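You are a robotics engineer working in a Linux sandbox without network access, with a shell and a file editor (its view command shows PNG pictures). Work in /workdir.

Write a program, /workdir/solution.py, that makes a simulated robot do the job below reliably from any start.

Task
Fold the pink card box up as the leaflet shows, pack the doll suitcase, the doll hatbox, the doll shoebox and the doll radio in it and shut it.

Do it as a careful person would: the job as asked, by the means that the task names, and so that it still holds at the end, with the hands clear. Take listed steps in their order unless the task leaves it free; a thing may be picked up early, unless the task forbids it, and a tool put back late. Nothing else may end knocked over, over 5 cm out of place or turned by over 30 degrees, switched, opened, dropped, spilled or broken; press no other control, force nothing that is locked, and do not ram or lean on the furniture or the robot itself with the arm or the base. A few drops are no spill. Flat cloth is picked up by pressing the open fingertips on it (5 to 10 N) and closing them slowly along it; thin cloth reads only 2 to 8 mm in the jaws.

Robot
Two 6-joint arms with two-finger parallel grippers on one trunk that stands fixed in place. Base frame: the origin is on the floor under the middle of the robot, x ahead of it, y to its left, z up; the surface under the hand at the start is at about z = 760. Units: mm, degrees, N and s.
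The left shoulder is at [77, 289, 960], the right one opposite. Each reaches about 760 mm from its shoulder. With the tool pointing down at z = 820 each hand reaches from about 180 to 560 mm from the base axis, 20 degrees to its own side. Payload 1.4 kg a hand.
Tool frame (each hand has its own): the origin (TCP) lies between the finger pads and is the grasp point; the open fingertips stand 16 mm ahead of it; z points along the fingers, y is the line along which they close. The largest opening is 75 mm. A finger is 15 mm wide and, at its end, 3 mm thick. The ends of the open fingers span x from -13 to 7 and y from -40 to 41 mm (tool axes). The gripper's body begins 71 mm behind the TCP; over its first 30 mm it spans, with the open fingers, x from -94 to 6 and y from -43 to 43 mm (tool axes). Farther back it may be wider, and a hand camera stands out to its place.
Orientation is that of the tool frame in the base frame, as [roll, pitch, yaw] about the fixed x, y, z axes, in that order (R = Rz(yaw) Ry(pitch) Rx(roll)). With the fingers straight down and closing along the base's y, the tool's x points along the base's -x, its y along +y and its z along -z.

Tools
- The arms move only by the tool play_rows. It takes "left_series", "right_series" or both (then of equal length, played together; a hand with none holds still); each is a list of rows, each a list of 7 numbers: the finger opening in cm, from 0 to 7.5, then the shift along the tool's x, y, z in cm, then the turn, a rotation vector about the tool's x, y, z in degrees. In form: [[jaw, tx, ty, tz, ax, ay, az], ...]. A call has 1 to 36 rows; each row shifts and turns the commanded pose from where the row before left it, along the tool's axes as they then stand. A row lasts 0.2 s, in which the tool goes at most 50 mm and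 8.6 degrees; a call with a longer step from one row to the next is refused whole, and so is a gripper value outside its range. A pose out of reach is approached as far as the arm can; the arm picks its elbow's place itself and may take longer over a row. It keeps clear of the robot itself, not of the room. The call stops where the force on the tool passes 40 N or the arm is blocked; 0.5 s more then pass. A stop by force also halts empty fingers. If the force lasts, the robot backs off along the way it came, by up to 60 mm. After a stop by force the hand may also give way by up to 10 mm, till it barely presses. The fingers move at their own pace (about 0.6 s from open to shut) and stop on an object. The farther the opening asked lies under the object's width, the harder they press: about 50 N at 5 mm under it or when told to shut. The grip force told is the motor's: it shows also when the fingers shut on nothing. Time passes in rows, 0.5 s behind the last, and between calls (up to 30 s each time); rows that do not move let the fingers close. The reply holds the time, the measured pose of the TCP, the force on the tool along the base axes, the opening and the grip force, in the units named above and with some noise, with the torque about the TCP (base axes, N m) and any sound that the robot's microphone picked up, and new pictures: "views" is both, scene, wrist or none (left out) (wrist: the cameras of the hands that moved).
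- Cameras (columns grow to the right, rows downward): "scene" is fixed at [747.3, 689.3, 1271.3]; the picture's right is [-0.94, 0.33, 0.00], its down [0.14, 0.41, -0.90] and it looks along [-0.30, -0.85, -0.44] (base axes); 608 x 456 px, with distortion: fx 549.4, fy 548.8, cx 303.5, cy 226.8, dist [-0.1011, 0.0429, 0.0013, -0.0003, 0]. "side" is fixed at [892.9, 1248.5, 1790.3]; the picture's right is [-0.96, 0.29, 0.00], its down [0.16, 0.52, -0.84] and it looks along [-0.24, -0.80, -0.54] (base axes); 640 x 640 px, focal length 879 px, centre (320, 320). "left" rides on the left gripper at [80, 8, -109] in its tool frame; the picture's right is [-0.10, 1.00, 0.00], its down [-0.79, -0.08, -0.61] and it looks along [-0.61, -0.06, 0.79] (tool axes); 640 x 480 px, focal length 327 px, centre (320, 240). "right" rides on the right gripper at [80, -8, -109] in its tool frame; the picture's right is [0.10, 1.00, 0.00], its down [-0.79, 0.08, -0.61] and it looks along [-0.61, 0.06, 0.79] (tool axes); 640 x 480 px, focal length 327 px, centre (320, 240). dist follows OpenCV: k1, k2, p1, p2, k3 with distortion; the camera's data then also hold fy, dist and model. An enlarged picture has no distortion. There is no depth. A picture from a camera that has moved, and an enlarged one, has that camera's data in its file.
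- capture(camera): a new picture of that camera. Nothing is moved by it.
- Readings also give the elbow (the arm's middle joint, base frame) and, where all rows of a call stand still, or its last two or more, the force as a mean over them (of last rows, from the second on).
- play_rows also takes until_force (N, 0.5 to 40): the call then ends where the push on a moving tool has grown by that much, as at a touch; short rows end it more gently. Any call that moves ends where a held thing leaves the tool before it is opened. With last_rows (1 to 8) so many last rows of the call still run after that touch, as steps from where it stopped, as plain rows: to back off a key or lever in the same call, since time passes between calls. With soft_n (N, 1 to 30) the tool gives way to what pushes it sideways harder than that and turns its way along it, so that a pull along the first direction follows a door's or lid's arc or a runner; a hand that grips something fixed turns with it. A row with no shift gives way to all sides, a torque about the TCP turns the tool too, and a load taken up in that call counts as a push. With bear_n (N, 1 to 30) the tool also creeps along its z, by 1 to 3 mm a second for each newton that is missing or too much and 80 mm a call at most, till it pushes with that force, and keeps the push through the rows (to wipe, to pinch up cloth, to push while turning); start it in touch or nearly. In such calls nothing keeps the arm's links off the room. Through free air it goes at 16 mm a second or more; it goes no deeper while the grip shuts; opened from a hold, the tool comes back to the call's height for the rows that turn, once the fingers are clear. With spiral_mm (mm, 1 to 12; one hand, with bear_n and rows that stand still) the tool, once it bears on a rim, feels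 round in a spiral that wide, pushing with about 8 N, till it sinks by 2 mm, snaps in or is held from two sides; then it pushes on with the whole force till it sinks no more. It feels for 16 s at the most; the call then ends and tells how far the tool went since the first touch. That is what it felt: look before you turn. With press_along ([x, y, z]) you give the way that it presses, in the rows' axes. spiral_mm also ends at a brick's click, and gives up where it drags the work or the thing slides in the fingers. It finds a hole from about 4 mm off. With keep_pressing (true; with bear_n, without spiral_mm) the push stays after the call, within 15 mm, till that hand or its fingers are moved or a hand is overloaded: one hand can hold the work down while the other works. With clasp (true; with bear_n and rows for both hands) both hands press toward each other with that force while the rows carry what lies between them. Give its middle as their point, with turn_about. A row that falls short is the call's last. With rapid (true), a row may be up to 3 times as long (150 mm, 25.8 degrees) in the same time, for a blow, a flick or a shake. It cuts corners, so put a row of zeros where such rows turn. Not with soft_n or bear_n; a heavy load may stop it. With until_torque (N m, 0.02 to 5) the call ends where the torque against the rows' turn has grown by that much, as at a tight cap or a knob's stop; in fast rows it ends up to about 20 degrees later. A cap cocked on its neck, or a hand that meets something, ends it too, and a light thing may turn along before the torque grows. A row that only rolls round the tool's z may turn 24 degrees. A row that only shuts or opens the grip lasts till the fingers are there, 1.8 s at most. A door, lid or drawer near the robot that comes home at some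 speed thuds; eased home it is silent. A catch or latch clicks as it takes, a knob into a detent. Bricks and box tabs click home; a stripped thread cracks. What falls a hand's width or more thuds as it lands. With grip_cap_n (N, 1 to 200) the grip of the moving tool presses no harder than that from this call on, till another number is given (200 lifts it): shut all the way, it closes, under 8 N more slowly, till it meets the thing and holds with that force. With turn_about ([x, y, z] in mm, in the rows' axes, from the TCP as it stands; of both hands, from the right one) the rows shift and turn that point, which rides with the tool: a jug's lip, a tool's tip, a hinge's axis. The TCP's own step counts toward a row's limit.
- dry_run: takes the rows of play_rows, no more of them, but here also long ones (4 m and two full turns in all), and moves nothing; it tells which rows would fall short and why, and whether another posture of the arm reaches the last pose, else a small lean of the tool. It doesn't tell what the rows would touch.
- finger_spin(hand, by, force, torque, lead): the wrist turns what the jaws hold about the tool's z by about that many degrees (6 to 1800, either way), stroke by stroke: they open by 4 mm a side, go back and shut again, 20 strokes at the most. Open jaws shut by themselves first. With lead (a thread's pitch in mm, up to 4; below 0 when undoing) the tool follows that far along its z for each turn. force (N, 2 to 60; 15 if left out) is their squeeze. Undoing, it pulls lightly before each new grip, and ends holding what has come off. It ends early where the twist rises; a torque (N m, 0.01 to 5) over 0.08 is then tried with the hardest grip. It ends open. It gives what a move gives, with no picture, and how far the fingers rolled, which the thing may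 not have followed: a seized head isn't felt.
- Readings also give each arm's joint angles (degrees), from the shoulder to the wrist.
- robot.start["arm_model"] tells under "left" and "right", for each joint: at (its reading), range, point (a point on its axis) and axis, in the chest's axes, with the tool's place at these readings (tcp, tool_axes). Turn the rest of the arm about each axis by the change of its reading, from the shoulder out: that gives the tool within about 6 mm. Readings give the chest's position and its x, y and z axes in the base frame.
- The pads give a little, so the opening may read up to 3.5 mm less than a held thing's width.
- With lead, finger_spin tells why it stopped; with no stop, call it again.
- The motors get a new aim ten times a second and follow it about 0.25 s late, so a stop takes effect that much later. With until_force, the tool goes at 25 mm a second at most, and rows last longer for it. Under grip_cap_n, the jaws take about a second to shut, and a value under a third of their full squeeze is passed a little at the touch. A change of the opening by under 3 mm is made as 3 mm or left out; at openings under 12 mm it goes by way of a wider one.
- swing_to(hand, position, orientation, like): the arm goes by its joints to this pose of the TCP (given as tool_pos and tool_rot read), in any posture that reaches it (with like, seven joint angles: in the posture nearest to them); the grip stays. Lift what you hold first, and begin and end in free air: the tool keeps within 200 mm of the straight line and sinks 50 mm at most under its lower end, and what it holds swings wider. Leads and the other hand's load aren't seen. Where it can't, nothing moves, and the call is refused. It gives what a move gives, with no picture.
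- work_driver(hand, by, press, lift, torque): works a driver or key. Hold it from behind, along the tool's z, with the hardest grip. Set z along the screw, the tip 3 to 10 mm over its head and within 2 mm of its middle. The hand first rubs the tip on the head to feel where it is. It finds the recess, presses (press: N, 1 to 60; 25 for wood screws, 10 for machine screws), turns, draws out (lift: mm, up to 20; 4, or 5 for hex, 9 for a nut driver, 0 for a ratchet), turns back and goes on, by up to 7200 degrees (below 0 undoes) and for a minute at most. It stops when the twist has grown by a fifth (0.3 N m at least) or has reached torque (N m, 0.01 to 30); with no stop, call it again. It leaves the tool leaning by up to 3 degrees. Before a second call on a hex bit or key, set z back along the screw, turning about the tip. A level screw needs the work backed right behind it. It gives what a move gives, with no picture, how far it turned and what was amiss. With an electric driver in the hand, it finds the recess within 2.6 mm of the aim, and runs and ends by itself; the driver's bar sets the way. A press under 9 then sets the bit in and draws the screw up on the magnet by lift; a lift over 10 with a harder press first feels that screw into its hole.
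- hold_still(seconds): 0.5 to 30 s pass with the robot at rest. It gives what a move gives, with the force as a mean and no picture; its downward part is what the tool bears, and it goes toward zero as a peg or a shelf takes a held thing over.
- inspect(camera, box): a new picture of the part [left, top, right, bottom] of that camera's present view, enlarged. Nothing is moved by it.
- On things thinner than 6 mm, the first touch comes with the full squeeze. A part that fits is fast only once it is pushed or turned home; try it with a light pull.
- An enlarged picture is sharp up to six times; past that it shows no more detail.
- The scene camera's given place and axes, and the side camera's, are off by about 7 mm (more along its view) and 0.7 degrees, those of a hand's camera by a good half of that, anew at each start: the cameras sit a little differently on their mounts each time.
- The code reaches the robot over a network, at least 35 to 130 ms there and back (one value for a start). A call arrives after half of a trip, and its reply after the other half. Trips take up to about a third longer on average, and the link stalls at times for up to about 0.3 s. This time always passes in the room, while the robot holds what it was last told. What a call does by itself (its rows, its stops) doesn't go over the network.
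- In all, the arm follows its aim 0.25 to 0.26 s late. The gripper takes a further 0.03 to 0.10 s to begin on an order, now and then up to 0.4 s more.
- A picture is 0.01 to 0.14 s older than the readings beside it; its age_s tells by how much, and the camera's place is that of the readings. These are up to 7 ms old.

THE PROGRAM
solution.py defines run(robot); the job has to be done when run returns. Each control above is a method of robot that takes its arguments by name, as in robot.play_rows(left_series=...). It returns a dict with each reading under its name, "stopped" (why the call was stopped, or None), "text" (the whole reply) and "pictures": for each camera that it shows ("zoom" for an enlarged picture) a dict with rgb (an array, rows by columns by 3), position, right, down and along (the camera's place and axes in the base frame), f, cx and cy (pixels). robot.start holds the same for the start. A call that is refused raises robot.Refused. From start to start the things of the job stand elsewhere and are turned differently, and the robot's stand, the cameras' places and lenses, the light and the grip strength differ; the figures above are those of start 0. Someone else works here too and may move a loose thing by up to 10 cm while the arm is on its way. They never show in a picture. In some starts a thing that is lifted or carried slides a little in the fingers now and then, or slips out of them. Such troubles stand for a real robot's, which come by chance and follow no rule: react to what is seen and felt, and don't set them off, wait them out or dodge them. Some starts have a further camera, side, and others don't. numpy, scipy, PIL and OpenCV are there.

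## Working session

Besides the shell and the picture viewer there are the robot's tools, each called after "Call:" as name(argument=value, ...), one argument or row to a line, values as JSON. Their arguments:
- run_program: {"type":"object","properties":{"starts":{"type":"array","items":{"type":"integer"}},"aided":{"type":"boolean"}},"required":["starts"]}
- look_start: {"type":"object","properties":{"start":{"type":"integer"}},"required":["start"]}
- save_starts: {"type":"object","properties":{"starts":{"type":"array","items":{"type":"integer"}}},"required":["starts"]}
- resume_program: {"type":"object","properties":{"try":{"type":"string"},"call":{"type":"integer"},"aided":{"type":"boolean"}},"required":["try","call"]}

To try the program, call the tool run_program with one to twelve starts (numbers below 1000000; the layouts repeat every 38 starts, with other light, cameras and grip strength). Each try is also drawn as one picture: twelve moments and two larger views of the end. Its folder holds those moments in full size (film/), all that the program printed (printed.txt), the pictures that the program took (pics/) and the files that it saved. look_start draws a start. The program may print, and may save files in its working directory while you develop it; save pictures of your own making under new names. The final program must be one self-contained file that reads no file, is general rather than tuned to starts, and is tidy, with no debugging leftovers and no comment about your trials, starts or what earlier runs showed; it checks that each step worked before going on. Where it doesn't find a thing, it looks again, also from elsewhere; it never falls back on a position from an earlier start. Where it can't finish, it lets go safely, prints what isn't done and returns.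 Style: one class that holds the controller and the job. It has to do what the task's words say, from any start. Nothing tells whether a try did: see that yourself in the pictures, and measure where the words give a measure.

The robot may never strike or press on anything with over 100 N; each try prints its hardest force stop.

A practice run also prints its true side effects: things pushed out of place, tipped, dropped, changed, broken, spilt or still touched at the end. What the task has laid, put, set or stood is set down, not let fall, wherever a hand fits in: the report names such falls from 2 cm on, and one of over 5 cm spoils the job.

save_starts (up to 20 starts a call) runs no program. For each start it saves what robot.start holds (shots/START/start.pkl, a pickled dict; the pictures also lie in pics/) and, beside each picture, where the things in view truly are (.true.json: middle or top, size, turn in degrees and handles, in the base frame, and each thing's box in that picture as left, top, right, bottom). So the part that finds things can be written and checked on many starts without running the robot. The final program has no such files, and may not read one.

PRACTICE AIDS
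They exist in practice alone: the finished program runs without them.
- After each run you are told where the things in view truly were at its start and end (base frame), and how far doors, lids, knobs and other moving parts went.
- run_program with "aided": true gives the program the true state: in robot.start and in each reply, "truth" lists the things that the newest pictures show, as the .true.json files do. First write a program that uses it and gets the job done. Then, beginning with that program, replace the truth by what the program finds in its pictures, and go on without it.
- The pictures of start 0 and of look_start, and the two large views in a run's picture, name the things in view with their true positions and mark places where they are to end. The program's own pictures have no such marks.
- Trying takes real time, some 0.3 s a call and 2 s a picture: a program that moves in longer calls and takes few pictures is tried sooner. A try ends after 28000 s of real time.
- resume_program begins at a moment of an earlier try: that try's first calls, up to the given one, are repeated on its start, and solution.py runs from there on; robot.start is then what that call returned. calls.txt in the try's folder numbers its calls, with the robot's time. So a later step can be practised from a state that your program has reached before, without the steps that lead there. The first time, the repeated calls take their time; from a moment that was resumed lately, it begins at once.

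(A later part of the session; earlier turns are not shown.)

```bash
cd /workdir; head -400 src/c_job.py
```

```text
    # ------------------------------------------------------------ choosing poses

    def options(self, hand, move, count):
        """The best of a move's variants that this hand can do: their numbers, joint readings and merits."""
        q, room = self.joints(hand, move.places, move.axes)
        room = room.min(1)
        merit = move.merit + .3 * np.minimum(room, 18)
        order = np.argsort(self.random.normal(size=len(room)) * (1 + count / 50) - merit)
        order, found = order[room[order] > 5], np.zeros(0, int)
        for first in range(0, min(len(order), 1500), 4 * count):
            keep = order[first:first + 4 * count]
            for k, (jaw, shape) in enumerate(zip(move.jaws, move.shapes)):
                if len(keep):
                    gaps = self.gaps(hand, q[keep, k], jaw, shape, skip=('arm', *move.skip))
                    slack = np.min([gap for name, gap in gaps.items() if name not in move.touch], 0)
                    merit[keep] = np.minimum(merit[keep], move.merit[keep] + .3 * np.minimum(room[keep], 18) + .5 * (slack - 8))
                    keep = keep[(slack > 1.5) & (np.min(list(gaps.values()), 0) > -3)]
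            found = np.r_[found, keep]
            if len(found) >= count:
                break
        found = found[np.argsort(-merit[found])][:count]
        return found, q[found], merit[found]

    def pins(self, region):
        """A move in which the shut fingers come down between two corners, on flat card or on the front wall's top."""
        axes, merit = self.prods(Y, -8, 25, 9000)[::3] if region == RIM else (self.leans(50, 2500), 0)
        spots = np.c_[self.random.uniform(*region, (len(axes), 2)), np.full(len(axes), 51. if region == RIM else 3.)]
        tips = foremost(axes, -Z) + np.outer(-2 * np.sign(axes[:, 2, 1]), Y)
        under = [name for name in NAMES if panel_gap(self.shape(), name, spots).min() < 5 and (region == RIM or abs(self.angle(name)) < 20)]
        merit = merit - .1 * acos(-axes[:, 2, 2]) * (region != RIM) - .02 * np.linalg.norm(spots[:, :2] - np.mean(region, 0), axis=1)
        return SimpleNamespace(places=(spots - apply(axes, tips))[:, None] + [30 * Z, 0 * Z], axes=axes[:, None].repeat(2, 1),
                               merit=merit, jaws=[0, 0], touch=('table', *under), skip=(), spot=spots, tip=tips)

    def holds(self, move):
        """Ways to hold the box down during a move."""
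        shapes = [self.shape(), *move.shapes[::-max(1, len(move.shapes) // 5)]]
        keys, ways = np.minimum(range(len(shapes)), 1), [self.pins(move.region)]
        if self.hold and np.array_equal(np.clip(self.hold.spot[:2], *move.region), self.hold.spot[:2]):
            ways.insert(0, varied(self.hold, merit=np.array([6.]), places=self.hold.places[None], axes=self.hold.axes[None], kept=True))
        return [varied(way, places=way.places[:, keys], axes=way.axes[:, keys], shapes=shapes, jaws=0 * keys) for way in ways]

    def choose(self, moves, busy=None):
        """The best hand and variant among some moves, its joint readings, and the other hand's hold if one is needed.
        A busy hand stays where it is."""
        choices, pools, best = [], {}, (-np.inf,)
        for move in moves:
            move.axes = np.broadcast_to(move.axes, move.places.shape + (3,))
            for hand in sorted(set(getattr(move, 'hands', SIDE)) - {busy}):
                choices += [(merit, hand, move, number, q) for number, q, merit in zip(*self.options(hand, move, 24))]
        for merit, hand, move, number, q in sorted(choices, key=lambda choice: -choice[0]):
            if not hasattr(move, 'region'):
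                if not busy or self.apart(hand, q, max(move.jaws), self.reading(busy), 0).min() > 5:
                    return hand, variant(move, number), q, None
                continue
            other = OTHER[hand]
            if (other, id(move)) not in pools:
                ways = [way for way in self.holds(move) if getattr(way, 'hand', other) == other]
                pools[other, id(move)] = [(way, *self.options(other, way, 200 // len(ways))) for way in ways]
            for way, held, held_q, held_merit in pools[other, id(move)]:
                both = merit + held_merit + 4
                rest = np.nonzero(both > best[0] + 1)[0]
                for k in (0, *range(len(q) - 1, 0, -2)):
                    if len(rest):
                        apart = self.apart(hand, q[k], move.jaws[k], held_q[rest, min(k, 1)], 0)
                        both[rest] = np.minimum(both[rest], merit + held_merit[rest] + .2 * apart)
                        rest = rest[(apart > 5) & (both[rest] > best[0])]
                if len(rest):
                    hold = self.hold if hasattr(way, 'kept') else varied(variant(way, held[rest[both[rest].argmax()]]), hand=other)
                    best = both[rest].max(), hand, variant(move, number), q, hold
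        if len(best) == 1:
            raise OutOfReach('no pose of the arms reaches the place')
        return best[1:]

    def arrange(self, moves, busy=None):
        """Chooses a hand and a variant among some moves, holds the box with the other hand if the move asks for
        that, and brings the hand to the move's first pose."""
        hand, move, q, hold = self.choose(moves, busy)
        ends = {hand: (q[0], move.jaws[0])}
        if hold is None or hold is not self.hold:
            self.unpin()
            if hold:
                ends[hold.hand] = self.joints(hold.hand, hold.places[0], hold.axes[0])[0], hold.jaws[0]
            elif not busy and self.apart(hand, q, 75, self.reading(OTHER[hand]), 75).min() < 25:
                ends[OTHER[hand]] = PARK, self.jaw[OTHER[hand]]
        self.bring(ends)
        if not busy:
            pose = self.x[BOX]
            self.look()
            if (abs(self.x[BOX] - pose) > [9, 9, 4]).any():
                raise Moved('the box has moved')
        if hold:
            self.pin(hold, move.press)
        return hand, move

    def bring(self, ends, margin=10):
        """Takes the hands to their joint readings and openings, one after the other, parking one if it is in the way."""
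        orders = [[(hand, *ends[hand]) for hand in order] for order in permutations(ends)]
        parked = {hand: (hand, PARK, self.jaw[hand]) for hand in ends}
        orders += [[parked[order[-1][0]], *order] for order in orders] + \
                  [[parked[step[0]] for step in order] + order for order in orders if len(order) > 1]
        for tries, order in product((0, 60, 400), orders):
            state, ways = {hand: (self.reading(hand), self.jaw[hand]) for hand in SIDE}, []
            for hand, end, jaw in order:
                ways.append(self.way_between(hand, state[hand][0], end, max(jaw, state[hand][1]), margin, state[OTHER[hand]], tries))
                state[hand] = end, jaw
                if ways[-1] is None:
                    break
            else:
                for (hand, _, jaw), way in zip(order, ways):
                    self.travel(hand, way, jaw)
                return
        raise Trouble('the arms find no free way')

    def pin(self, hold, press):
        """Presses the box on the table with a force."""
        hand, place, tip = hold.hand, hold.places[1], hold.tip
        if not self.hold:
            self.follow(hand, [place + 8 * Z, place - Z, place - Z, place - Z], hold.axes[1], forces=[0 * Z, -2 * Z, press * Z * .6, press], tip=tip, step=6)
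        if np.linalg.norm(self.force[hand] - press) > 1:
            self.follow(hand, self.tool(hand, self.goal[hand])[0], forces=press, tip=tip)
        self.hold = hold

    def unpin(self):
        hold, self.hold = self.hold, None
        if hold:
            place = self.tool(hold.hand, self.goal[hold.hand])[0]
            self.follow(hold.hand, [place, place + 33 * Z], tip=hold.tip, step=9)

    def stay(self, hand):
        """Takes the pose that a hand has got to as its goal, and gives its place."""
        self.goal[hand] = self.reading(hand)
        return self.tool(hand)[0]

    # ------------------------------------------------------------ folding

    def upright(self, across, lean, pitch=35, count=1500):
        """Tool axes whose fingers close along a level direction and lean toward it, and the finger on that side."""
        side = self.random.choice([-1., 1.], count)
        y = np.outer(side, across)
        pitches = self.random.uniform(-pitch, pitch, count)
        axes = about(np.cross(Z, across), self.random.uniform(*lean, count)) @ about(across, pitches) @ \
            np.stack([np.cross(y, -Z), y, 0 * y - Z], -1)
        return axes, side, -.1 * abs(pitches)

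    def edge_stroke(self, name, length, along, top, region, press):
        """A move in which the outer finger's pad leads a panel's free edge from the table up and over."""
        _, point, axis, *_ = PANELS[name]
        out, angles = np.cross(Z, axis), np.r_[0, 0, np.linspace(np.clip(self.angle(name), 8, 60), 78, 6), 90, 103, 120, 135, 150, 176]
        angles = np.r_[angles[angles < top - 4], top]
        axes, side, merit = self.upright(out, (4, 8))
        jaws = np.interp(angles, [45, 90], [60, 30])
        tips = foremost(axes, -Z)[:, None] + np.multiply.outer(np.outer(side, jaws / 2), Y)
        shift = self.random.uniform(*along, len(axes))
        radial, normal = (np.outer(f(angles), out) + np.outer(g(angles), Z) for f, g in ((cos, sin), (sin, lambda a: -cos(a))))
        path = point + 1.5 * normal + radial * np.where(angles < 82, length, length - 11)[:, None] \
            - np.outer(np.where(angles < 82, np.minimum(length * sin(angles), 7 + angles / 10), 0), Z + .1 * out)
        path[:2] += [5 * out + 30 * Z, 5 * out]
        return SimpleNamespace(places=path + np.outer(shift, abs(axis))[:, None] - apply(axes[:, None], tips), axes=axes[:, None],
                               jaws=jaws, tip=tips[:, 0], shapes=[self.shape()] * 2 + [self.shape(**{name: a}) for a in angles[2:]],
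                               merit=merit - .03 * abs(shift - np.mean(along)), touch=('table', PANELS[name][0], 'base'),
                               skip=[other for other in NAMES if name in carriers(other)], angles=angles[2:], out=out, length=length,
                               name=name, region=region, press=TORQUE / length * out - 27 * Z, squash=press)

    def break_crease(self, hand, move, force):
        """Lifts a panel that lies flat by the friction of a fingertip on its edge, so that it stays ajar."""
        angles, out = np.array([7, 14, 22, 30, 40, 50]), move.out
        self.follow(hand, move.places[1] - 1.5 * Z, move.axes[1], tip=move.tip)
        self.follow(hand, self.stay(hand), forces=-force * out - 2 * Z, tip=move.tip)
        arc = move.length * (np.outer(cos(angles) - 1, out) + np.outer(sin(angles), Z))
        inward = force * np.interp(angles, [14, 30, 50], [1, .72, .48])
        upward = (TORQUE * np.minimum(angles / 14, 1) / move.length - inward * sin(angles)) / cos(angles)
        self.follow(hand, self.stay(hand) + arc, forces=np.outer(upward, Z) - np.outer(inward, out), tip=move.tip, step=1.6)
        self.follow(hand, [self.stay(hand) + 8 * Z, move.places[0] + 10 * Z + 4 * out], tip=move.tip, step=8)

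    def fold_flat(self, moves, tries):
        """Pushes a panel up from the table and over, and lets it come back."""
        hand, move = self.arrange(moves)
        force, press = TORQUE / move.length, move.squash
        if self.angle(move.name) < 3.5:
            self.break_crease(hand, move, (3 + .5 * tries) * force)
            self.look(**{move.name: 8})
            if self.angle(move.name) < 3.5:
                return
        self.pin(self.hold, -22 * Z)
        self.follow(hand, move.places[1] - Z, move.axes[1], tip=move.tip, step=6)
        inward = np.interp(move.angles, [15, 45, 80, 135, 176], [2.1 * force, 1.8 * force, 1.1 * force, force, .2 * press])
        upward = np.interp(move.angles, [0, 15, 40, 90, 135, 176], [0, .45 * force, .4 * force, 0, -1.3 * force, -press])
        forces = np.outer(upward, Z) - np.outer(inward, move.out)
        if press:
            with suppress(Stopped):
                self.follow(hand, move.places[2:], jaws=move.jaws[2:], forces=forces, tip=move.tip, step=3)
        else:
            self.follow(hand, move.places[2:6], jaws=move.jaws[2:6], forces=forces[:4], tip=move.tip, step=3)
            self.lead(hand, move.places[6:], .7 * forces[4:], move.tip, move.jaws[6:])
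        clear = move.places[8] + 30 * move.out
        self.follow(hand, [*move.places[:7:-1], clear, clear + 30 * Z], tip=move.tip, step=7)
        self.look(**{move.name: 90 if press else 55})

    def lead(self, hand, places, forces, tip, jaws=None, offset=0, along_force=False):
        """Leads the tool through places against a load that is only roughly known. Gives the offset that it took."""
        axes = self.tool(hand, self.goal[hand])[1]
        for k, (place, force) in enumerate(zip(places, forces)):
            for _ in range(3):
                self.follow(hand, place + offset, jaws=None if jaws is None else jaws[k], forces=force, tip=tip, step=3)
                at, turned = self.tool(hand)
                miss = place + axes @ tip - at - turned @ tip
                if along_force:
                    miss = unit(force) * (miss @ unit(force))
                self.trace('miss', miss)
                offset = offset + .8 * np.clip(miss, -10, 10)
                if np.linalg.norm(miss) < (3 if k == len(places) - 1 else 8):
                    break
        return offset

    def grip(self, name, spots, inward, slant, shapes, count=2500, opening=36, pivot=0, **more):
        """A move in which the fingers come over a panel's edge, take it by its faces and go with it through these shapes.
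        The panel may do up to a share of its turning as a pivot between the pads."""
        k, side = NUMBER[name], self.random.choice([-1., 1.], count)
        slants, share = self.random.uniform(*slant, count), self.random.random(count)
        y, z = np.outer(side, Z), apply(about(Z, slants), inward)
        axes = np.stack([np.cross(y, z), y, z], -1)
        places = np.c_[spots[0] + np.outer(share, np.subtract(spots[1], spots[0])), np.full(count, 1.5)]
        shapes = [self.shape()] * 2 + shapes
        turns, shifts = np.array([s[0][k] for s in shapes]), np.array([s[1][k] for s in shapes])
        places = places[:, None] - np.eye(len(shapes))[0, :, None] * 45 * z[:, None]
        slip = pivot * self.random.random(count)
        swings = turn(np.multiply.outer(-slip, turn_of(turns @ turns[0].T))) @ turns if pivot else turns
        return SimpleNamespace(**dict(
            places=apply(turns, places) + shifts, axes=swings @ axes[:, None], jaws=[opening] * 2 + [3] * (len(shapes) - 2),
            shapes=shapes, side=side, merit=-.06 * abs(slants - np.mean(slant)) - 2 * abs(share - .5) - 3 * slip, touch=(), skip=(name,)) | more)

    def take(self, hand, move, force=200):
        self.follow(hand, move.places[1], move.axes[1], step=7)
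        return self.clamp(hand, 0, force)

    def let_go(self, hand, opening=36, way=45):
        place, axes = self.tool(hand, self.goal[hand])
        self.clamp(hand, opening)
        self.follow(hand, place - way * axes[:, 2], step=8)

    def tipping_moves(self, top):
        """Moves that tip the rest of the blank up by a side, while its front wall is held down."""
        shapes = [self.shape('front', front=a) for a in np.linspace(0, top, 5)[1:]]
        return [self.grip(name, [(s * 131, 15), (s * 131, 50)], -s * X, (-45, 45), shapes, region=((-22, -92), (22, -83)), press=-22 * Z)
                for name, s in (('sideL', -1), ('sideR', 1))]

    def break_front(self, moves, _):
        """Bends the front wall's crease, so that the wall stays ajar."""
        hand, move = self.arrange(moves)
        self.take(hand, move)
        self.follow(hand, move.places[2:], move.axes[2:], forces=2.5 * move.axes[2:] @ move.axes[1].T @ Z, step=6)
        self.follow(hand, move.places[-2:0:-1], move.axes[-2:0:-1], step=8)
        self.let_go(hand)
        self.unpin()
        self.look(front=8)

    def touching(self, name, spots, shapes, axes, side=0):
        """Where a fingertip is when its finger just touches a panel's outer face, over these spots of the panel and
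        in these shapes, and the points of the panel that it touches. Side names the finger, or is 0 for both."""
        balls, k = hand_balls(0), NUMBER[name]
        finger = balls[(balls[:, 3] == 0) & (balls[:, 2] > -46), :3] - TIP
        mine = np.outer(np.broadcast_to(side, len(axes)), finger[:, 1]) >= 0
        axes, tips, contacts = np.broadcast_to(axes, (len(axes), len(shapes), 3, 3)), [], []
        for i, ((x, y, gap), (turns, shifts)) in enumerate(zip(spots, shapes)):
            flat = finger @ np.swapaxes(axes[:, i], 1, 2) @ turns[k] + [x, y, 0]
            first = np.where((outside(name, flat) < 0) & mine, flat[..., 2], -99).argmax(1)
            contacts.append(flat[np.arange(len(flat)), first])
            tips.append(turns[k] @ [x, y, 0] + shifts[k] - np.outer(contacts[-1][:, 2] + gap, turns[k][:, 2]))
        return np.stack(tips, 1), np.stack(contacts, 1)

    def ear_move(self, name):
        """A move that swings an ear in and pinches it on its side. Unless the other ear props the side, it is
        pushed near its foot, or the side would tip in and the ear's corner catch on the floor."""
        (sx, sy), wall, start = np.sign(PANELS[name][3][0]), PANELS[name][0], min(self.angle(name), 70)
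        propped = max(self.angle(ear + name[-1]) for ear in ('ear', 'rear') if ear != name[:-1]) > 70
        angles = np.r_[start, start, [a for a in (-20, 5, 30, 55, 80, 105, 130, 155, 180) if a > start + 5]]
        heights = np.interp(angles, [80, 130], [28 if propped else 18, 33])
        spots = np.c_[sx * (96.5 + heights), sy * np.interp(angles, [55, 130], [114, 104]), np.r_[12, 12, 0 * angles[3:], -6]]
        shapes = [self.shape(**{name: a, wall: np.interp(a, [30, 105], [88, 92])}) for a in angles]
        axes, side, merit = self.upright(-sx * X, (0, 0), 45, 2000)
        twist = self.random.uniform(-1, 1, (len(axes), 3)) * [20, 25, 50] * self.random.random((len(axes), 1))
        axes = turn(twist[:, None] * np.interp(angles, [30, 105], [1, 0])[:, None]) @ axes[:, None]
        tips, contacts = self.touching(name, spots, shapes, axes, side)
        high, far = (abs(contacts[..., :2]) - [96.5, 68.3]).T
        tipping = (high / np.maximum(far, 1))[(angles > 0) & (angles < 100)].mean(0)
        merit = .6 * merit - (4 if propped else 20) * tipping - .02 * np.linalg.norm(twist, axis=1)
        jaws = np.clip(98 - sx * tips[..., 0] + np.interp(angles, [30, 55, 80, 180], [-50, -20, 12, -4]), 0, 75)
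        places = tips - apply(axes, finger_tip(side[:, None], jaws))
        places[:, 0] += (68 - heights[0]) * Z
        forces = 2 * np.c_[-sx * cos(angles), -sy * sin(angles), 0 * angles] * (angles < 170)[:, None]
        return SimpleNamespace(places=places, axes=axes, openings=jaws, jaws=np.median(jaws, 0), shapes=shapes, merit=merit,
                               touch=(wall,), skip=(name,), forces=forces, name=name, propped=propped,
                               region=((-70, -100), (70, 110)), press=-16 * Z)

    def fold_ear(self, moves, _):
        """Folds an ear so far that it springs back to square."""
        hand, move = self.arrange(moves)
        self.follow(hand, move.places[1], move.axes[1], move.openings[1], step=9)
        self.follow(hand, move.places[2:], move.axes[2:], move.openings[2:], move.forces[2:], step=6)
        place = move.places[-1] * [0, 1, 1] + np.sign(move.places[-1, 0]) * (89 if move.propped else 96) * X
        self.follow(hand, [place, place + 36 * Z], jaws=12, step=6)
        self.look(**{move.name: 90})

    def steer(self, hand, move, keys):
        """Follows some of a move's poses one by one, and learns how much of its forces the card really takes."""
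        forces, share = move.forces, 1
        for k in keys:
            self.follow(hand, move.places[k], move.axes[k], move.jaws[k], share * forces[k], step=5)
            (place, axes), (goal, goal_axes) = self.tool(hand), self.tool(hand, self.goal[hand])
            aside, aside_axes = self.tool(hand, self.goal[hand] + self.push(hand, self.goal[hand], forces[k]))
            ahead, given = (forces[k] @ (p + a @ TIP - goal - goal_axes @ TIP) for p, a in ((place, axes), (aside, aside_axes)))
            share = np.clip(share - .8 * ahead / given, .5, 1.7)
            self.trace('share', share)

    def roll_move(self):
        """A move in which one fingertip stands the front wall up and rolls its top and the inner wall over the
        ears, while the other finger comes down outside the front wall."""
        axes, side, merit = self.upright(-Y, (-3, 3), 30)
        start = min(self.angle('front') + .5 * (self.angle('top') + self.angle('inner')), 50)
        keys = []
        for a in np.linspace(start, 88, 6):
            keys.append((-75.5 - 101.4 * cos(a), max(101.4 * sin(a) - np.interp(a, [40, 88], [13, 22]), 2), 0, 12,
                         a, 0, 0, np.interp(a, [15, 45], [5.5, 2]), np.interp(a, [15, 45, 88], [1.5, .6, 0])))
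        for a, room, lean in ((25, -20, 14), (45, 0, 16), (65, 15, 18), (85, 18, 20), (105, 12, 20), (118, 2, 14)):
            top = min(a - 12, 90)
            y = -71 + 6.9 * sin(top) + 28 * sin(a) - (3.5 if a < 90 else 1.5) * cos(a)
            keys.append((y, 49.5 + 6.9 * cos(top) + 28 * cos(a) + 1.5 * sin(a), max(y + 73 + room, 0) / cos(lean), lean,
                         90, top, a - top, 5 * max(cos(a), 0), -np.interp(a, [85, 118], [5.5, 8]) * sin(a)))
        y, z, *rest = keys[0]
        keys = np.array([(y - 6, z + 35, *rest), (y - 6, z, *rest), *keys, (-39, 22, 34, 4, 90, 90, 48, 2, -8),
                         (-39, 5, 34, 0, 90, 90, 56, 2, -7), (-39, 75, 34, 0, 90, 90, 90, 0, 0)])
        axes = about(X, keys[:, 3]) @ axes[:, None]
        tips = foremost(axes[:, -1], -Z)[:, None] - np.multiply.outer(np.outer(side, keys[:, 2] / 2), Y)
        shift = self.random.uniform(-45, 45, len(axes))
        places = np.c_[0 * keys[:, 0], keys[:, :2]] + np.outer(shift, X)[:, None] - apply(axes, tips)
        return SimpleNamespace(places=places, axes=axes, jaws=keys[:, 2], merit=merit - .05 * abs(shift), touch=('table',),
                               shapes=[self.shape(front=a, top=b, inner=c) for a, b, c in keys[:, 4:7]], skip=('front', 'top', 'inner'),
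                               forces=np.c_[0 * keys[:, 0], keys[:, 7:]], tip=tips[:, -1], region=((-70, 5), (70, 60)), press=-22 * Z)

    def roll_front(self, moves, _):
        """Rolls the front wall, pinches the inner wall against it and presses the tabs into their slots."""
        hand, move = self.arrange(moves)
        self.follow(hand, move.places[1], move.axes[1], step=7)
        self.follow(hand, move.places[2:8], move.axes[2:8], move.jaws[2:8], move.forces[2:8], step=6)
        self.steer(hand, move, range(8, 13))
        self.follow(hand, move.places[13:16], move.axes[13:16], move.jaws[13:16], move.forces[13:16])
        low = move.places[15] + 6 * Z
        self.follow(hand, low)
        self.clamp(hand, 0, 24)
        self.follow(hand, [self.stay(hand)] * 3, forces=np.outer([-8, -14, -20], Z))
        self.follow(hand, self.stay(hand))
        self.clamp(hand, 26)
        self.follow(hand, low + np.outer([0, 70], Z), jaws=26, step=6)
        self.look(front=90, top=78, inner=101)

    def tab_move(self):
        """A move in which the fingertips come down on the front wall's top."""
        axes, _, merit = self.upright(-Y, (-3, 3), 30)
        tips, shift = foremost(axes, -Z), self.random.uniform(-40, 40, len(axes))
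        places = (np.outer(shift, X) + [0, -67, 52] - apply(axes, tips))[:, None] + [25 * Z, 0 * Z]
        return SimpleNamespace(places=places, axes=axes[:, None], jaws=[4, 4], shapes=[self.shape()] * 2, tip=tips,
                               merit=merit - .05 * abs(shift), touch=(), skip=('front', 'top', 'inner', 'earL', 'earR'))

    def press_tabs(self, moves, _):
        hand, move = self.arrange(moves)
        self.follow(hand, move.places[[1] * 5], move.axes[1], forces=np.outer([0, -6, -13, -20, -25], Z), tip=move.tip)
        self.follow(hand, move.places[::-1], tip=move.tip, step=6)
        self.look(top=89, inner=90)

    def prods(self, direction, least, best, count=4000):
        """Tool axes in which the shut fingers' tip goes ahead in a level direction, with the tip, the lean of the
        fingers' leading face and a merit."""
        axes, balls = self.leans(58, count), hand_balls(0)
        tips = foremost(axes, unit(direction - .5 * Z))
        above = (balls[(balls[:, 3] == 0) & (balls[:, 2] < -10), :3] - tips[:, None]) @ np.swapaxes(axes, 1, 2)
        lean = atan2(-above @ direction, above[..., 2]).min(1)
        good = (lean > least) & (above[..., 2].min(1) > 0)
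        return axes[good], tips[good], lean[good], -.08 * abs(lean[good] - best) - .06 * acos(-axes[good, 2, 2])

    def back_moves(self, top=88):
        """Moves that lift the lid by a wing."""
        shapes = [self.shape(back=a, lid=6) for a in np.linspace(self.angle('back'), top, 7)[1:]]
        return [self.grip(name, [(s * 117, 168), (s * 117, 205)], -s * X, (-50, 50), shapes, pivot=1, region=MIDDLE, press=-16 * Z)
                for name, s in (('wingL', -1), ('wingR', 1))]

    def break_back(self, moves, _):
        """Lifts the lid and lets it come back, so that it stays ajar."""
        hand, move = self.arrange(moves)
        self.take(hand, move, 12)
        self.follow(hand, move.places[2:], move.axes[2:], forces=[1.7 * turns[NUMBER['lid']][:, 2] for turns, _ in move.shapes[2:]], step=7)
        self.follow(hand, move.places[-2:3:-1], move.axes[-2:3:-1], step=8)
        self.let_go(hand)
        self.look(back=28, lid=2)

    def on_panel(self, name, y, gap=0., **creases):
        """A point over the middle of a panel's outer face, after changes of the creases."""
        turns, shifts = self.shape(**creases)
        return turns[NUMBER[name]] @ [0, y, -gap] + shifts[NUMBER[name]]
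```

```bash
cd /workdir; tail -n +401 src/c_job.py
```

```text
    def lid_move(self):
        """A move in which the shut fingertips go under the lid's end and lead it over, nearly shut."""
        axes, tips, lean, merit = self.prods(-Y, 5, 25, 9000)
        backs = np.linspace(self.angle('back'), 88, 5)
        back, lid, inward = np.array([(backs[0], self.angle('lid'), 22)] * 3 + [(a, max(self.angle('lid'), 10), 24) for a in backs[1:]] +
                                     [(90, 27, 32), (90, 40, 45), (90, 52, 58), (90, 62, 70)], float).T
        total = back + lid
        along, normal = np.c_[0 * back, cos(total), sin(total)], np.c_[0 * back, -sin(total), cos(total)]
        corner = 71.5 * Y + 1.5 * Z + 48 * np.c_[0 * back, cos(back), sin(back)] + 135.5 * along - 3.5 * normal
        corner[:2] += [(30 + 40 * max(cos(total[0] + self.angle('flap')), 0)) * Y + 15 * Z, 20 * Y]
        slope = np.minimum(lean[:, None], 90 - total)
        shift = self.random.uniform(-25, 25, len(axes))
        places = corner - inward[:, None] * np.stack([0 * slope, sin(slope), cos(slope)], -1) + (np.outer(shift, X) - apply(axes, tips))[:, None]
        return SimpleNamespace(places=places, axes=axes[:, None], tip=tips, jaws=0 * back, merit=merit - .04 * abs(shift),
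                               shapes=[self.shape(back=a, lid=b) for a, b in zip(back, lid)], touch=('lid', 'flap'), skip=(),
                               region=RIM, press=3 * Y - 13 * Z, forces=normal * (TORQUE / (135 - inward))[:, None])

    def tuck_move(self):
        """A move in which the upright fingers' face carries the flap's edge over the front wall."""
        axes, tips, lean, merit = (part[:2500] for part in self.prods(Y, 3, 10, 20000))
        rest = self.angle('flap')
        lid, flap = np.array([(62, rest)] * 3 + [(62, (2 * rest + 100) / 3), (63, (rest + 200) / 3), (65, 101)]).T
        shapes = [self.shape(back=89, lid=a, flap=b) for a, b in zip(lid, flap)]
        edges = np.array([self.on_panel('flap', 293.5, back=89, lid=a, flap=b) for a, b in zip(lid, flap)])
        edges[:2] += [-26 * Y + 15 * Z, -12 * Y]
        shift = self.random.uniform(-30, 30, len(axes))
        places = edges + (np.outer(shift, X) + 12 * (np.outer(np.tan(np.radians(lean)), Y) - Z) - apply(axes, tips))[:, None]
        turns = np.array([turns[NUMBER['flap']] for turns, _ in shapes])
        forces = .8 * TORQUE / 40 * ((flap - rest) / (104 - rest))[:, None] * turns[:, :, 2] - 1.5 * turns[:, :, 1]
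        return SimpleNamespace(places=places, axes=axes[:, None], tip=tips, jaws=0 * lid, shapes=shapes, forces=forces, lids=lid,
                               merit=merit - .04 * abs(shift) - .5 * np.maximum(lean - 16, 0), touch=('top', 'inner'), skip=('flap',))

    def shut_lid(self, moves, _):
        """One hand brings the lid over and presses on it. The other, which held the box until then, bends the
        flap in, so that it goes down behind the front wall. There it springs against the wall and holds the lid."""
        def on_lid(lid):
            return move.places[-1] + self.on_panel('lid', 185, back=90, lid=lid) - self.on_panel('lid', 185, back=90, lid=62)

        def pressing(lid, force):
            """The force on the lid that holds it against its crease and against a force on the flap's edge."""
            normal = self.shape(back=90, lid=lid)[0][NUMBER['lid']][:, 2]
            push = normal * (.9 * TORQUE + 110 * force[2] + 15 * force[1]) / 65
            return push - max(force[1] + push[1], 0) * Y

        hand, move = self.arrange(moves)
        self.follow(hand, move.places[1], move.axes[1], tip=move.tip, step=8)
        self.follow(hand, move.places[2:], forces=move.forces[2:], tip=move.tip, step=6)
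        self.x[CREASES], hold, self.hold = self.angles(back=90, lid=62), self.hold, None
        self.follow(hold.hand, hold.places[1] + [0 * Z, 8 * Z - 4 * Y, 25 * Z - 50 * Y], tip=hold.tip, step=7)
        other, tuck = self.arrange([self.tuck_move()], busy=hand)
        self.look(back=90, lid=62)
        self.follow(other, tuck.places[1], tip=tuck.tip, step=6)
        offset = 0
        for place, force, lid in list(zip(tuck.places, tuck.forces, tuck.lids))[2:]:
            self.follow(other, place + offset, forces=force, tip=tuck.tip)
            self.follow(hand, on_lid(lid), forces=pressing(lid, force), tip=move.tip)
            offset = self.lead(other, [place], [force], tuck.tip, offset=offset)
        force = force + 1.5 * Z
        self.follow(other, place + offset - 2 * Z, forces=force, tip=tuck.tip)
        lower = self.lead(hand, [on_lid(72), on_lid(80)], [pressing(72, force), pressing(80, force)], move.tip, along_force=True)
        self.follow(other, [self.stay(other) + 8 * Z - 6 * Y, place + 30 * Z - 30 * Y], tip=tuck.tip, step=6)
        self.lead(hand, [on_lid(91)], [pressing(91, 2 * Z)], move.tip, offset=lower / 2, along_force=True)
        self.follow(hand, [self.stay(hand), on_lid(90) + 50 * Z], tip=move.tip, step=6)
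        self.look(back=90, lid=90, flap=90)

    # ------------------------------------------------------------ packing

    def item_frame(self, name):
        """An item's axes and the middle of its foot, in the box frame."""
        (axes, origin), pose = self.box_frame(), self.items[name]
        return about(Z, pose[2] - self.x[2]), (np.r_[pose[:2], TABLE + pose[3]] - origin) @ axes

    def packed(self, name):
        axes, foot = self.item_frame(name)
        points = (item_outline(name) @ axes.T + foot)[:, :2]
        return abs(np.clip(points, *STOWAGE) - points).max() < 5

    def picks(self, name, count=4000):
        """Moves in which a hand takes an item from where it lies. Their grips are tool poses in the item's frame."""
        (axes, foot), size, moves = self.item_frame(name), ITEMS[name][0], []
        for yaw, width in ((0, size[1]), (90, size[0])):
            yaws = self.random.uniform(0, 360, count) if name == 'hatbox' else yaw + self.random.choice([0., 180.], count)
            pitches, rolls = self.random.uniform(-70, 60, count), self.random.uniform(-11, 11, count) * self.random.random(count)
            tools = about(Z, yaws) @ about(Y, pitches) @ about(X, rolls) @ DOWN
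            heights = 3.5 + abs(sin(rolls)) * (width / 2 + 12) - apply(tools, foremost(tools, -Z))[:, 2]
            grips = apply(tools, [1, 0, -9]) * [1, 1, 0] + np.outer(heights, Z)
            places = np.stack([grips + 35 * (Z - tools[..., 2]), grips], 1) @ axes.T + foot
            moves.append(SimpleNamespace(
                places=places, axes=(axes @ tools)[:, None].repeat(2, 1), jaws=[min(width + 26, 75)] * 2, shapes=[self.shape()] * 2,
                merit=-.08 * abs(pitches) - .2 * abs(rolls) - max(width - 50, 0) / 3, touch=(), skip=(name, 'low things'),
                grip=grips, tool=tools, width=width))
        return moves

    def lays(self, name, feet, yaws, merit, count=1500):
        """Moves that set an item down at one of some poses of the box frame, in a grip that can take it up."""
        moves = []
        for pick, hand in product(self.picks(name), SIDE):
            numbers, _, merits = self.options(hand, pick, 60)
            if len(numbers) and len(feet):
                which, pose = self.random.integers(len(numbers), size=count), self.random.integers(len(feet), size=count)
                grips, tools, turns = pick.grip[numbers[which]], pick.tool[numbers[which]], about(Z, yaws[pose])
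                places = (apply(turns, grips) + feet[pose])[:, None] + [68 * Z, 0 * Z]
                moves.append(varied(pick, places=places, axes=(turns @ tools)[:, None], jaws=[pick.width + 12] * 2, hands=[hand],
                                    merit=merits[which] + merit[pose], grip=grips, tool=tools, foot=feet[pose], yaw=yaws[pose],
                                    wide=pick.jaws[0], item=name))
        return moves

    def pack_moves(self, name, count=6000):
        """Moves that set an item down in a free corner of the box."""
        feet = np.c_[self.random.uniform(*STOWAGE + [[15], [-15]], (count, 2)), np.full(count, 3.5)]
        yaws = 90 * self.random.integers(4, size=count) + self.random.normal(0, 12 if name != 'hatbox' else 45, count)
        points = item_outline(name) @ about(Z, -yaws) + feet[:, None]
        walls = np.minimum(points[..., :2] - STOWAGE[0], STOWAGE[1] - points[..., :2]).min(1)
        others = [self.item_gap(other, in_room(self.x[None, BOX], points)[0]).min(1) for other in self.items if other != name]
        others = np.min(others, 0)
        good = (walls.min(1) > 0) & (others > 7)
        return self.lays(name, feet[good], yaws[good], (.3 * np.minimum(others, 14) - .2 * abs(walls - 5).sum(1))[good])

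    def spot(self, name, hand):
        """Looks for an item near where it should be, and then everywhere."""
        pictures = [self.shoot(hand)]
        if self.fit_item(name, [self.view(pictures[0])], self.items[name]):
            return
        raise Moved(f'the {name} is not there')

    def carry(self, moves, _):
        """Takes an item up and sets it down elsewhere."""
        hand, move, q, _ = self.choose(moves)
        name, pose = move.item, self.items[move.item]

        def pick():
            axes, foot = self.item_frame(name)
            return np.array([move.grip + 35 * (Z - move.tool[:, 2]), move.grip]) @ axes.T + foot, axes @ move.tool

        self.unpin()
        places, axes = pick()
        self.bring({hand: (self.joints(hand, places[0], axes)[0], move.wide), OTHER[hand]: (PARK, 75)})
        self.spot(name, hand)
        if (abs(self.items[name] - pose)[:3] > [25, 25, 15]).any():
            raise Moved(f'the {name} has moved')
        places, axes = pick()
        self.follow(hand, [places[0], .5 * (places[0] + places[1]), places[1]], axes, step=6)
        self.lead(hand, places[1:], [0 * Z], TIP)
        if abs(self.clamp(hand, 0, 14) - move.width) > 8:
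            self.clamp(hand, move.wide)
            raise Trouble(f'the fingers missed the {name}')
        self.follow(hand, [places[1] + 20 * Z, places[0]], step=7)
        del self.items[name]
        self.items[name] = pose
        self.bring({hand: (q[0], 0)}, margin=25)
        self.look()
        self.follow(hand, move.places, move.axes, step=6)
        self.clamp(hand, move.jaws[1])
        self.follow(hand, move.places[0], step=8)
        self.items[name] = np.r_[in_room(self.x[None, BOX], move.foot[None])[0, 0, :2], move.yaw + self.x[2], 3]
        self.spot(name, hand)

    # ------------------------------------------------------------ making room

    def wall_grips(self, shapes):
        """Moves in which a hand takes the box by a wall that stands, and goes with it through these shapes."""
        walls = [('sideL', [(-128, -35), (-128, 35)], X, ()), ('sideR', [(128, -35), (128, 35)], -X, ()),
                 ('front', [(-60, -106), (60, -106)], Y, ('top', 'inner', 'earL', 'earR'))]
        return [self.grip(name, spots, inward, (-65, 65), shapes, skip=(name, *more))
                for name, spots, inward, more in walls if self.angle(name) > 70]

    def within_reach(self, poses, moves, count=90):
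        """For each hand and pose of the box, roughly how many variants of these moves it can do."""
        found = {hand: np.zeros(len(poses)) for hand in SIDE}
        for move in moves:
            keep, axes = self.random.permutation(len(move.merit))[:8 * count], np.broadcast_to(move.axes, move.places.shape + (3,))
            keys = np.unique(np.linspace(1, len(move.jaws) - 1, 4).round().astype(int))
            for k in keys:
                balls = hand_balls(round(move.jaws[k]))
                centres = move.places[keep, k, None] + balls[:, :3] @ np.swapaxes(axes[keep, k], 1, 2)
                gaps = self.card_gaps(centres, balls[:, 3] + LOOSE[:len(balls)], move.shapes[k], move.skip)
                keep = keep[np.min([gap + 4.5 * (name in move.touch) for name, gap in gaps.items()], 0) > 1.5]
            places, axes = move.places[keep[:count]], axes[keep[:count]]
            for hand in getattr(move, 'hands', SIDE):
                pose, number = np.indices((len(poses), len(places))).reshape(2, -1)
                for k in keys:
                    turns = about(Z, poses[:, 2])[pose]
                    place, tool = apply(turns, places[number, k]) + np.c_[poses[pose, :2], 0 * pose + TABLE], turns @ axes[number, k]
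                    good = inverse(hand, place, tool)[1] > 9
                    for *centre, radius in BULK:
                        good[good] = self.field[cells(place[good] + tool[good] @ centre)] > radius
                    pose, number = pose[good], number[good]
                found[hand] += np.bincount(pose, np.exp(.25 * move.merit[keep[number]]), len(poses))
        return found

    def chances(self, poses, moves):
        """For each pose of the box, a rough chance that the arms can do one of these moves."""
        def chance(count):
            return count / (count + 1.5)

        moving = self.within_reach(poses, moves)
        if not hasattr(moves[0], 'region'):
            return chance(moving['left'] + moving['right'])
        holding = self.within_reach(poses, self.holds(moves[0]), 50)
        return np.max([chance(moving[hand]) * chance(holding[OTHER[hand]]) for hand in SIDE], 0)

    def tilt(self):
        """With its front wall up, the box is slid on its front edge, so that the lid clears low things."""
        return 7 * (self.angle('front') > 70)

    def ways(self):
        """A lattice of poses of the box, what it costs to slide it to each, and each one's room."""
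        points, lifted = card_points(self.shape()), card_points(tilted(self.shape(), self.tilt()))
        middle = (points.max(0) + points.min(0)) / 2 * [1, 1, 0]
        steps = np.stack(np.meshgrid(np.arange(-16, 17) * 18., np.arange(-16, 17) * 18., np.arange(36) * 10., indexing='ij'), -1)
        poses = (self.x[BOX] + steps).reshape(-1, 3)
        poses[:, :2] += (about(Z, self.x[2]) @ middle - about(Z, poses[:, 2]) @ middle)[:, :2]
        origin = np.ravel_multi_index((16, 16, 0), steps.shape[:3])
        room, near = np.full(len(poses), -1.), np.arange(len(poses))
        for every in (23, 5, 1):
            gap = self.field[cells(in_room(poses[near], lifted[::every]))].min(1)
            near, gap = near[(gap > 0) | (near == origin)], gap[(gap > 0) | (near == origin)]
        feet = in_room(poses[near], np.c_[PANELS['base'][3] * .8, np.zeros(4)])
        room[near] = np.minimum(gap, self.table[cells(feet[..., :2])].min(1))
        grips = sum(self.within_reach(poses[near], self.wall_grips([]), 40).values())
        toll = np.full(len(poses), np.inf)
        toll[near] = (np.maximum(22 - room[near], 0) / 5) ** 3 + 12 / (grips + .01)
        toll, cost = toll.reshape(steps.shape[:3]), np.full(steps.shape[:3], np.inf)
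        cost.flat[origin], strides = 0, np.linalg.norm(np.indices((3, 3, 3)) - 1, axis=0)
        for _ in range(45):
            cost = np.minimum(cost, ndimage.grey_erosion(cost, structure=-strides, mode='wrap') + toll)
        return poses, cost

    def make_room(self, groups):
        """Slides the box to a pose in which a step of the first group can be done, and as many later steps as may be."""
        self.unpin()
        poses, cost = self.ways()
        near = np.nonzero((cost.ravel() < 900) & (cost.ravel() > 0))[0]
        points = in_room(poses[near], card_points(self.shape()))
        room = np.minimum(self.field[cells(points)].min(1), self.table[cells(points[..., :2])].min(1) + 15)
        merit, chance, job = np.minimum(room, 30) / 15 - cost.flat[near] / 60, np.minimum(room / 8, 1), self.supposing()
        for group in groups:
            keep = np.argsort(-merit - 6 * chance)[:1200]
            near, merit, chance = near[keep], merit[keep], chance[keep]
            if chance.max(initial=0) < .05:
                break
            for rank, row in enumerate(-np.sort([-job.chances(poses[near], step.moves(job)) for step in group], 0)):
                chance = chance * row
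                merit = merit + chance + (np.log(chance + 1e-9) if group is groups[0] and rank == 0 else 0)
            job = job.supposing(**{name: angle for step in group for name, angle in step.after.items()})
        best = 0, None
        for _ in range(min(10, len(near))):
            node = near[merit.argmax()]
            best = max(best, (self.supposing(poses[node]).steps_in_reach(groups), node), key=lambda pair: pair[0])
            if best[0] >= min(sum(map(len, groups)), (chance > .3).sum() * 99 + len(groups[0])):
                break
            merit -= 3 * np.exp(-(((poses[near] - poses[node]) / [40, 40, 15]) ** 2).sum(1))
        if not best[0]:
            raise Trouble('the box has no place where the arms reach it')
        self.slide(poses[self.way_back(cost, best[1])])

    def steps_in_reach(self, groups):
        """How many steps can be done in a row where the box stands."""
        job, count = self, 0
        for group in groups:
            able = [job.can(step) for step in group]
            count += sum(able)
            if not all(able):
                break
            job = job.supposing(**{name: angle for step in group for name, angle in step.after.items()})
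        return count

    def can(self, step):
        try:
            return bool(self.choose(step.moves(self)))
        except OutOfReach:
            return False

    @staticmethod
    def way_back(cost, node):
        """The lattice's poses on the cheapest way to one of them."""
        way, moves = [node], np.indices((3, 3, 3)).reshape(3, -1) - 1
        while cost.flat[way[0]] > 0:
            around = np.ravel_multi_index(np.array(np.unravel_index(way[0], cost.shape))[:, None] + moves, cost.shape, mode='wrap')
            way.insert(0, around[np.where(around == way[0], np.inf, cost.flat[around] + np.linalg.norm(moves, axis=0)).argmin()])
        return way[1:]

    def slide(self, poses):
        """Slides the box through poses on the table, as far as one grip goes at a time."""
        while len(poses):
            (axes, origin), frames = self.box_frame(), self.shape()
            steps = [(np.eye(3), 0 * Z)] + [(axes.T @ new, (place - origin) @ axes) for new, place in map(self.box_frame, poses)]

            def grips(count):
                shapes = [(step, tilted(frames, self.tilt())) for step in steps[:count + 1]] + [(steps[count], frames)]
                return self.wall_grips([(swing @ turns, shifts @ swing.T + shift) for (swing, shift), (turns, shifts) in shapes])

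            reached = [np.cumprod(self.joints(hand, move.places[:500], move.axes[:500])[1] > 9, 1).sum(1) - 3
                       for move in grips(len(poses)) for hand in SIDE]
            for count in range(np.clip(np.sort(np.ravel(reached))[-15], 1, len(poses)), 0, -1):
                try:
                    hand, move = self.arrange(grips(count))
                    break
                except OutOfReach:
                    continue
            else:
                raise Trouble('no hand can slide the box on')
            self.take(hand, move)
            self.follow(hand, move.places[2:], move.axes[2:], step=8)
            self.x[BOX], poses = poses[count - 1], poses[count:]
            self.let_go(hand)
            self.doubt(BOX, [8, 8, 3])
            self.look()

    # ------------------------------------------------------------ the job

    def steps(self):
        """The job, in groups of steps. The steps of a group may be taken in any order."""
        def fold(name, least, rest, moves, action, **more):
            return SimpleNamespace(**dict(name=name, done=lambda: self.angle(name) >= least, after={name: rest},
                                          moves=moves, action=action, tries=0) | more)

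        def side(name):
            return fold(name, 82, 90, lambda job: [job.edge_stroke(name, 48.1, (-40, 40), 176, MIDDLE, 32)], self.fold_flat)

        def ear(name):
            return fold(name, 78, 90, lambda job: [job.ear_move(name)], self.fold_ear)

        def wing(name, left, right):
            return fold(name, 86, 92, lambda job: [job.edge_stroke(name, 40, (182, 220), 176, ((left, 150), (right, 225)), 9)],
                        self.fold_flat)

        def pack(name):
            return SimpleNamespace(name=name, done=lambda: self.packed(name), after={}, moves=lambda job: job.pack_moves(name),
                                   action=self.carry, tries=0)

        front = fold('front', 4, 8, lambda job: job.tipping_moves(42 + 8 * front.tries), self.break_front)
        roll = fold('inner', 75, 90, lambda job: [job.roll_move()], self.roll_front, after=dict(front=90, top=90, inner=90))
        tabs = fold('tabs', 0, 0, lambda job: [job.tab_move()], self.press_tabs, after={}, done=lambda: self.clicks > 1)
        flap = fold('flap', 42, 55, lambda job: [job.edge_stroke('flap', 40.3, (-40, 40), 108 + 8 * flap.tries, ((-45, 125), (45, 190)), 0)],
                    self.fold_flat)
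        back = fold('back', 14, 28, lambda job: job.back_moves(), self.break_back)
        lid = fold('lid', 84, 90, lambda job: [job.lid_move()], self.shut_lid)
        return [[side('sideL'), side('sideR')], [ear('rearL'), ear('rearR'), ear('earL'), ear('earR')], [front], [roll], [tabs],
                [wing('wingL', -25, 70), wing('wingR', -70, 25), flap], [back], [pack(name) for name in ITEMS], [lid]]

    def advance(self, groups):
        """Takes a step of the first group, or moves the box so that one can be taken."""
        for step in sorted(groups[0], key=lambda step: step.tries):
            if step.tries == 4:
                raise GivenUp(f'the {step.name} did not come right')
            with suppress(OutOfReach):
                self.trace('STEP', step.name)
                step.action(step.moves(self), step.tries)
                step.tries += 1
                return
        self.make_room(groups)

    def withdraw(self):
        """Lets go and lifts the hands off the work."""
        self.hold = None
        for hand in SIDE:
            place, axes = self.tool(hand)
            if place[2] < 110:
                with suppress(Stopped):
                    self.follow(hand, self.stay(hand))
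                    self.clamp(hand, min(self.opening(hand) + 14, 75))
                    self.follow(hand, [place + 12 * (Z - axes[:, 2]), place + 60 * Z - 25 * axes[:, 2]], step=7)

    def work(self):
        groups = self.steps()
        try:
            self.look_around()
            for _ in range(70):
                while groups and all(step.done() for step in groups[0]):
                    groups.pop(0)
                if not groups:
                    break
                try:
                    self.advance([[step for step in groups[0] if not step.done()], *groups[1:]])
                except Moved as trouble:
                    print(trouble)
                except Trouble as trouble:
                    print(trouble)
                    self.withdraw()
                    self.look()
        except (GivenUp, Trouble) as trouble:
            print(trouble)
            self.withdraw()
        with suppress(Trouble):
            self.unpin()
            self.bring({hand: (PARK, 75) for hand in SIDE})
        left = [step.name for group in groups for step in group if not step.done()]
        print('not done: ' + ', '.join(left) if left else 'the box is folded, packed and shut')
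```

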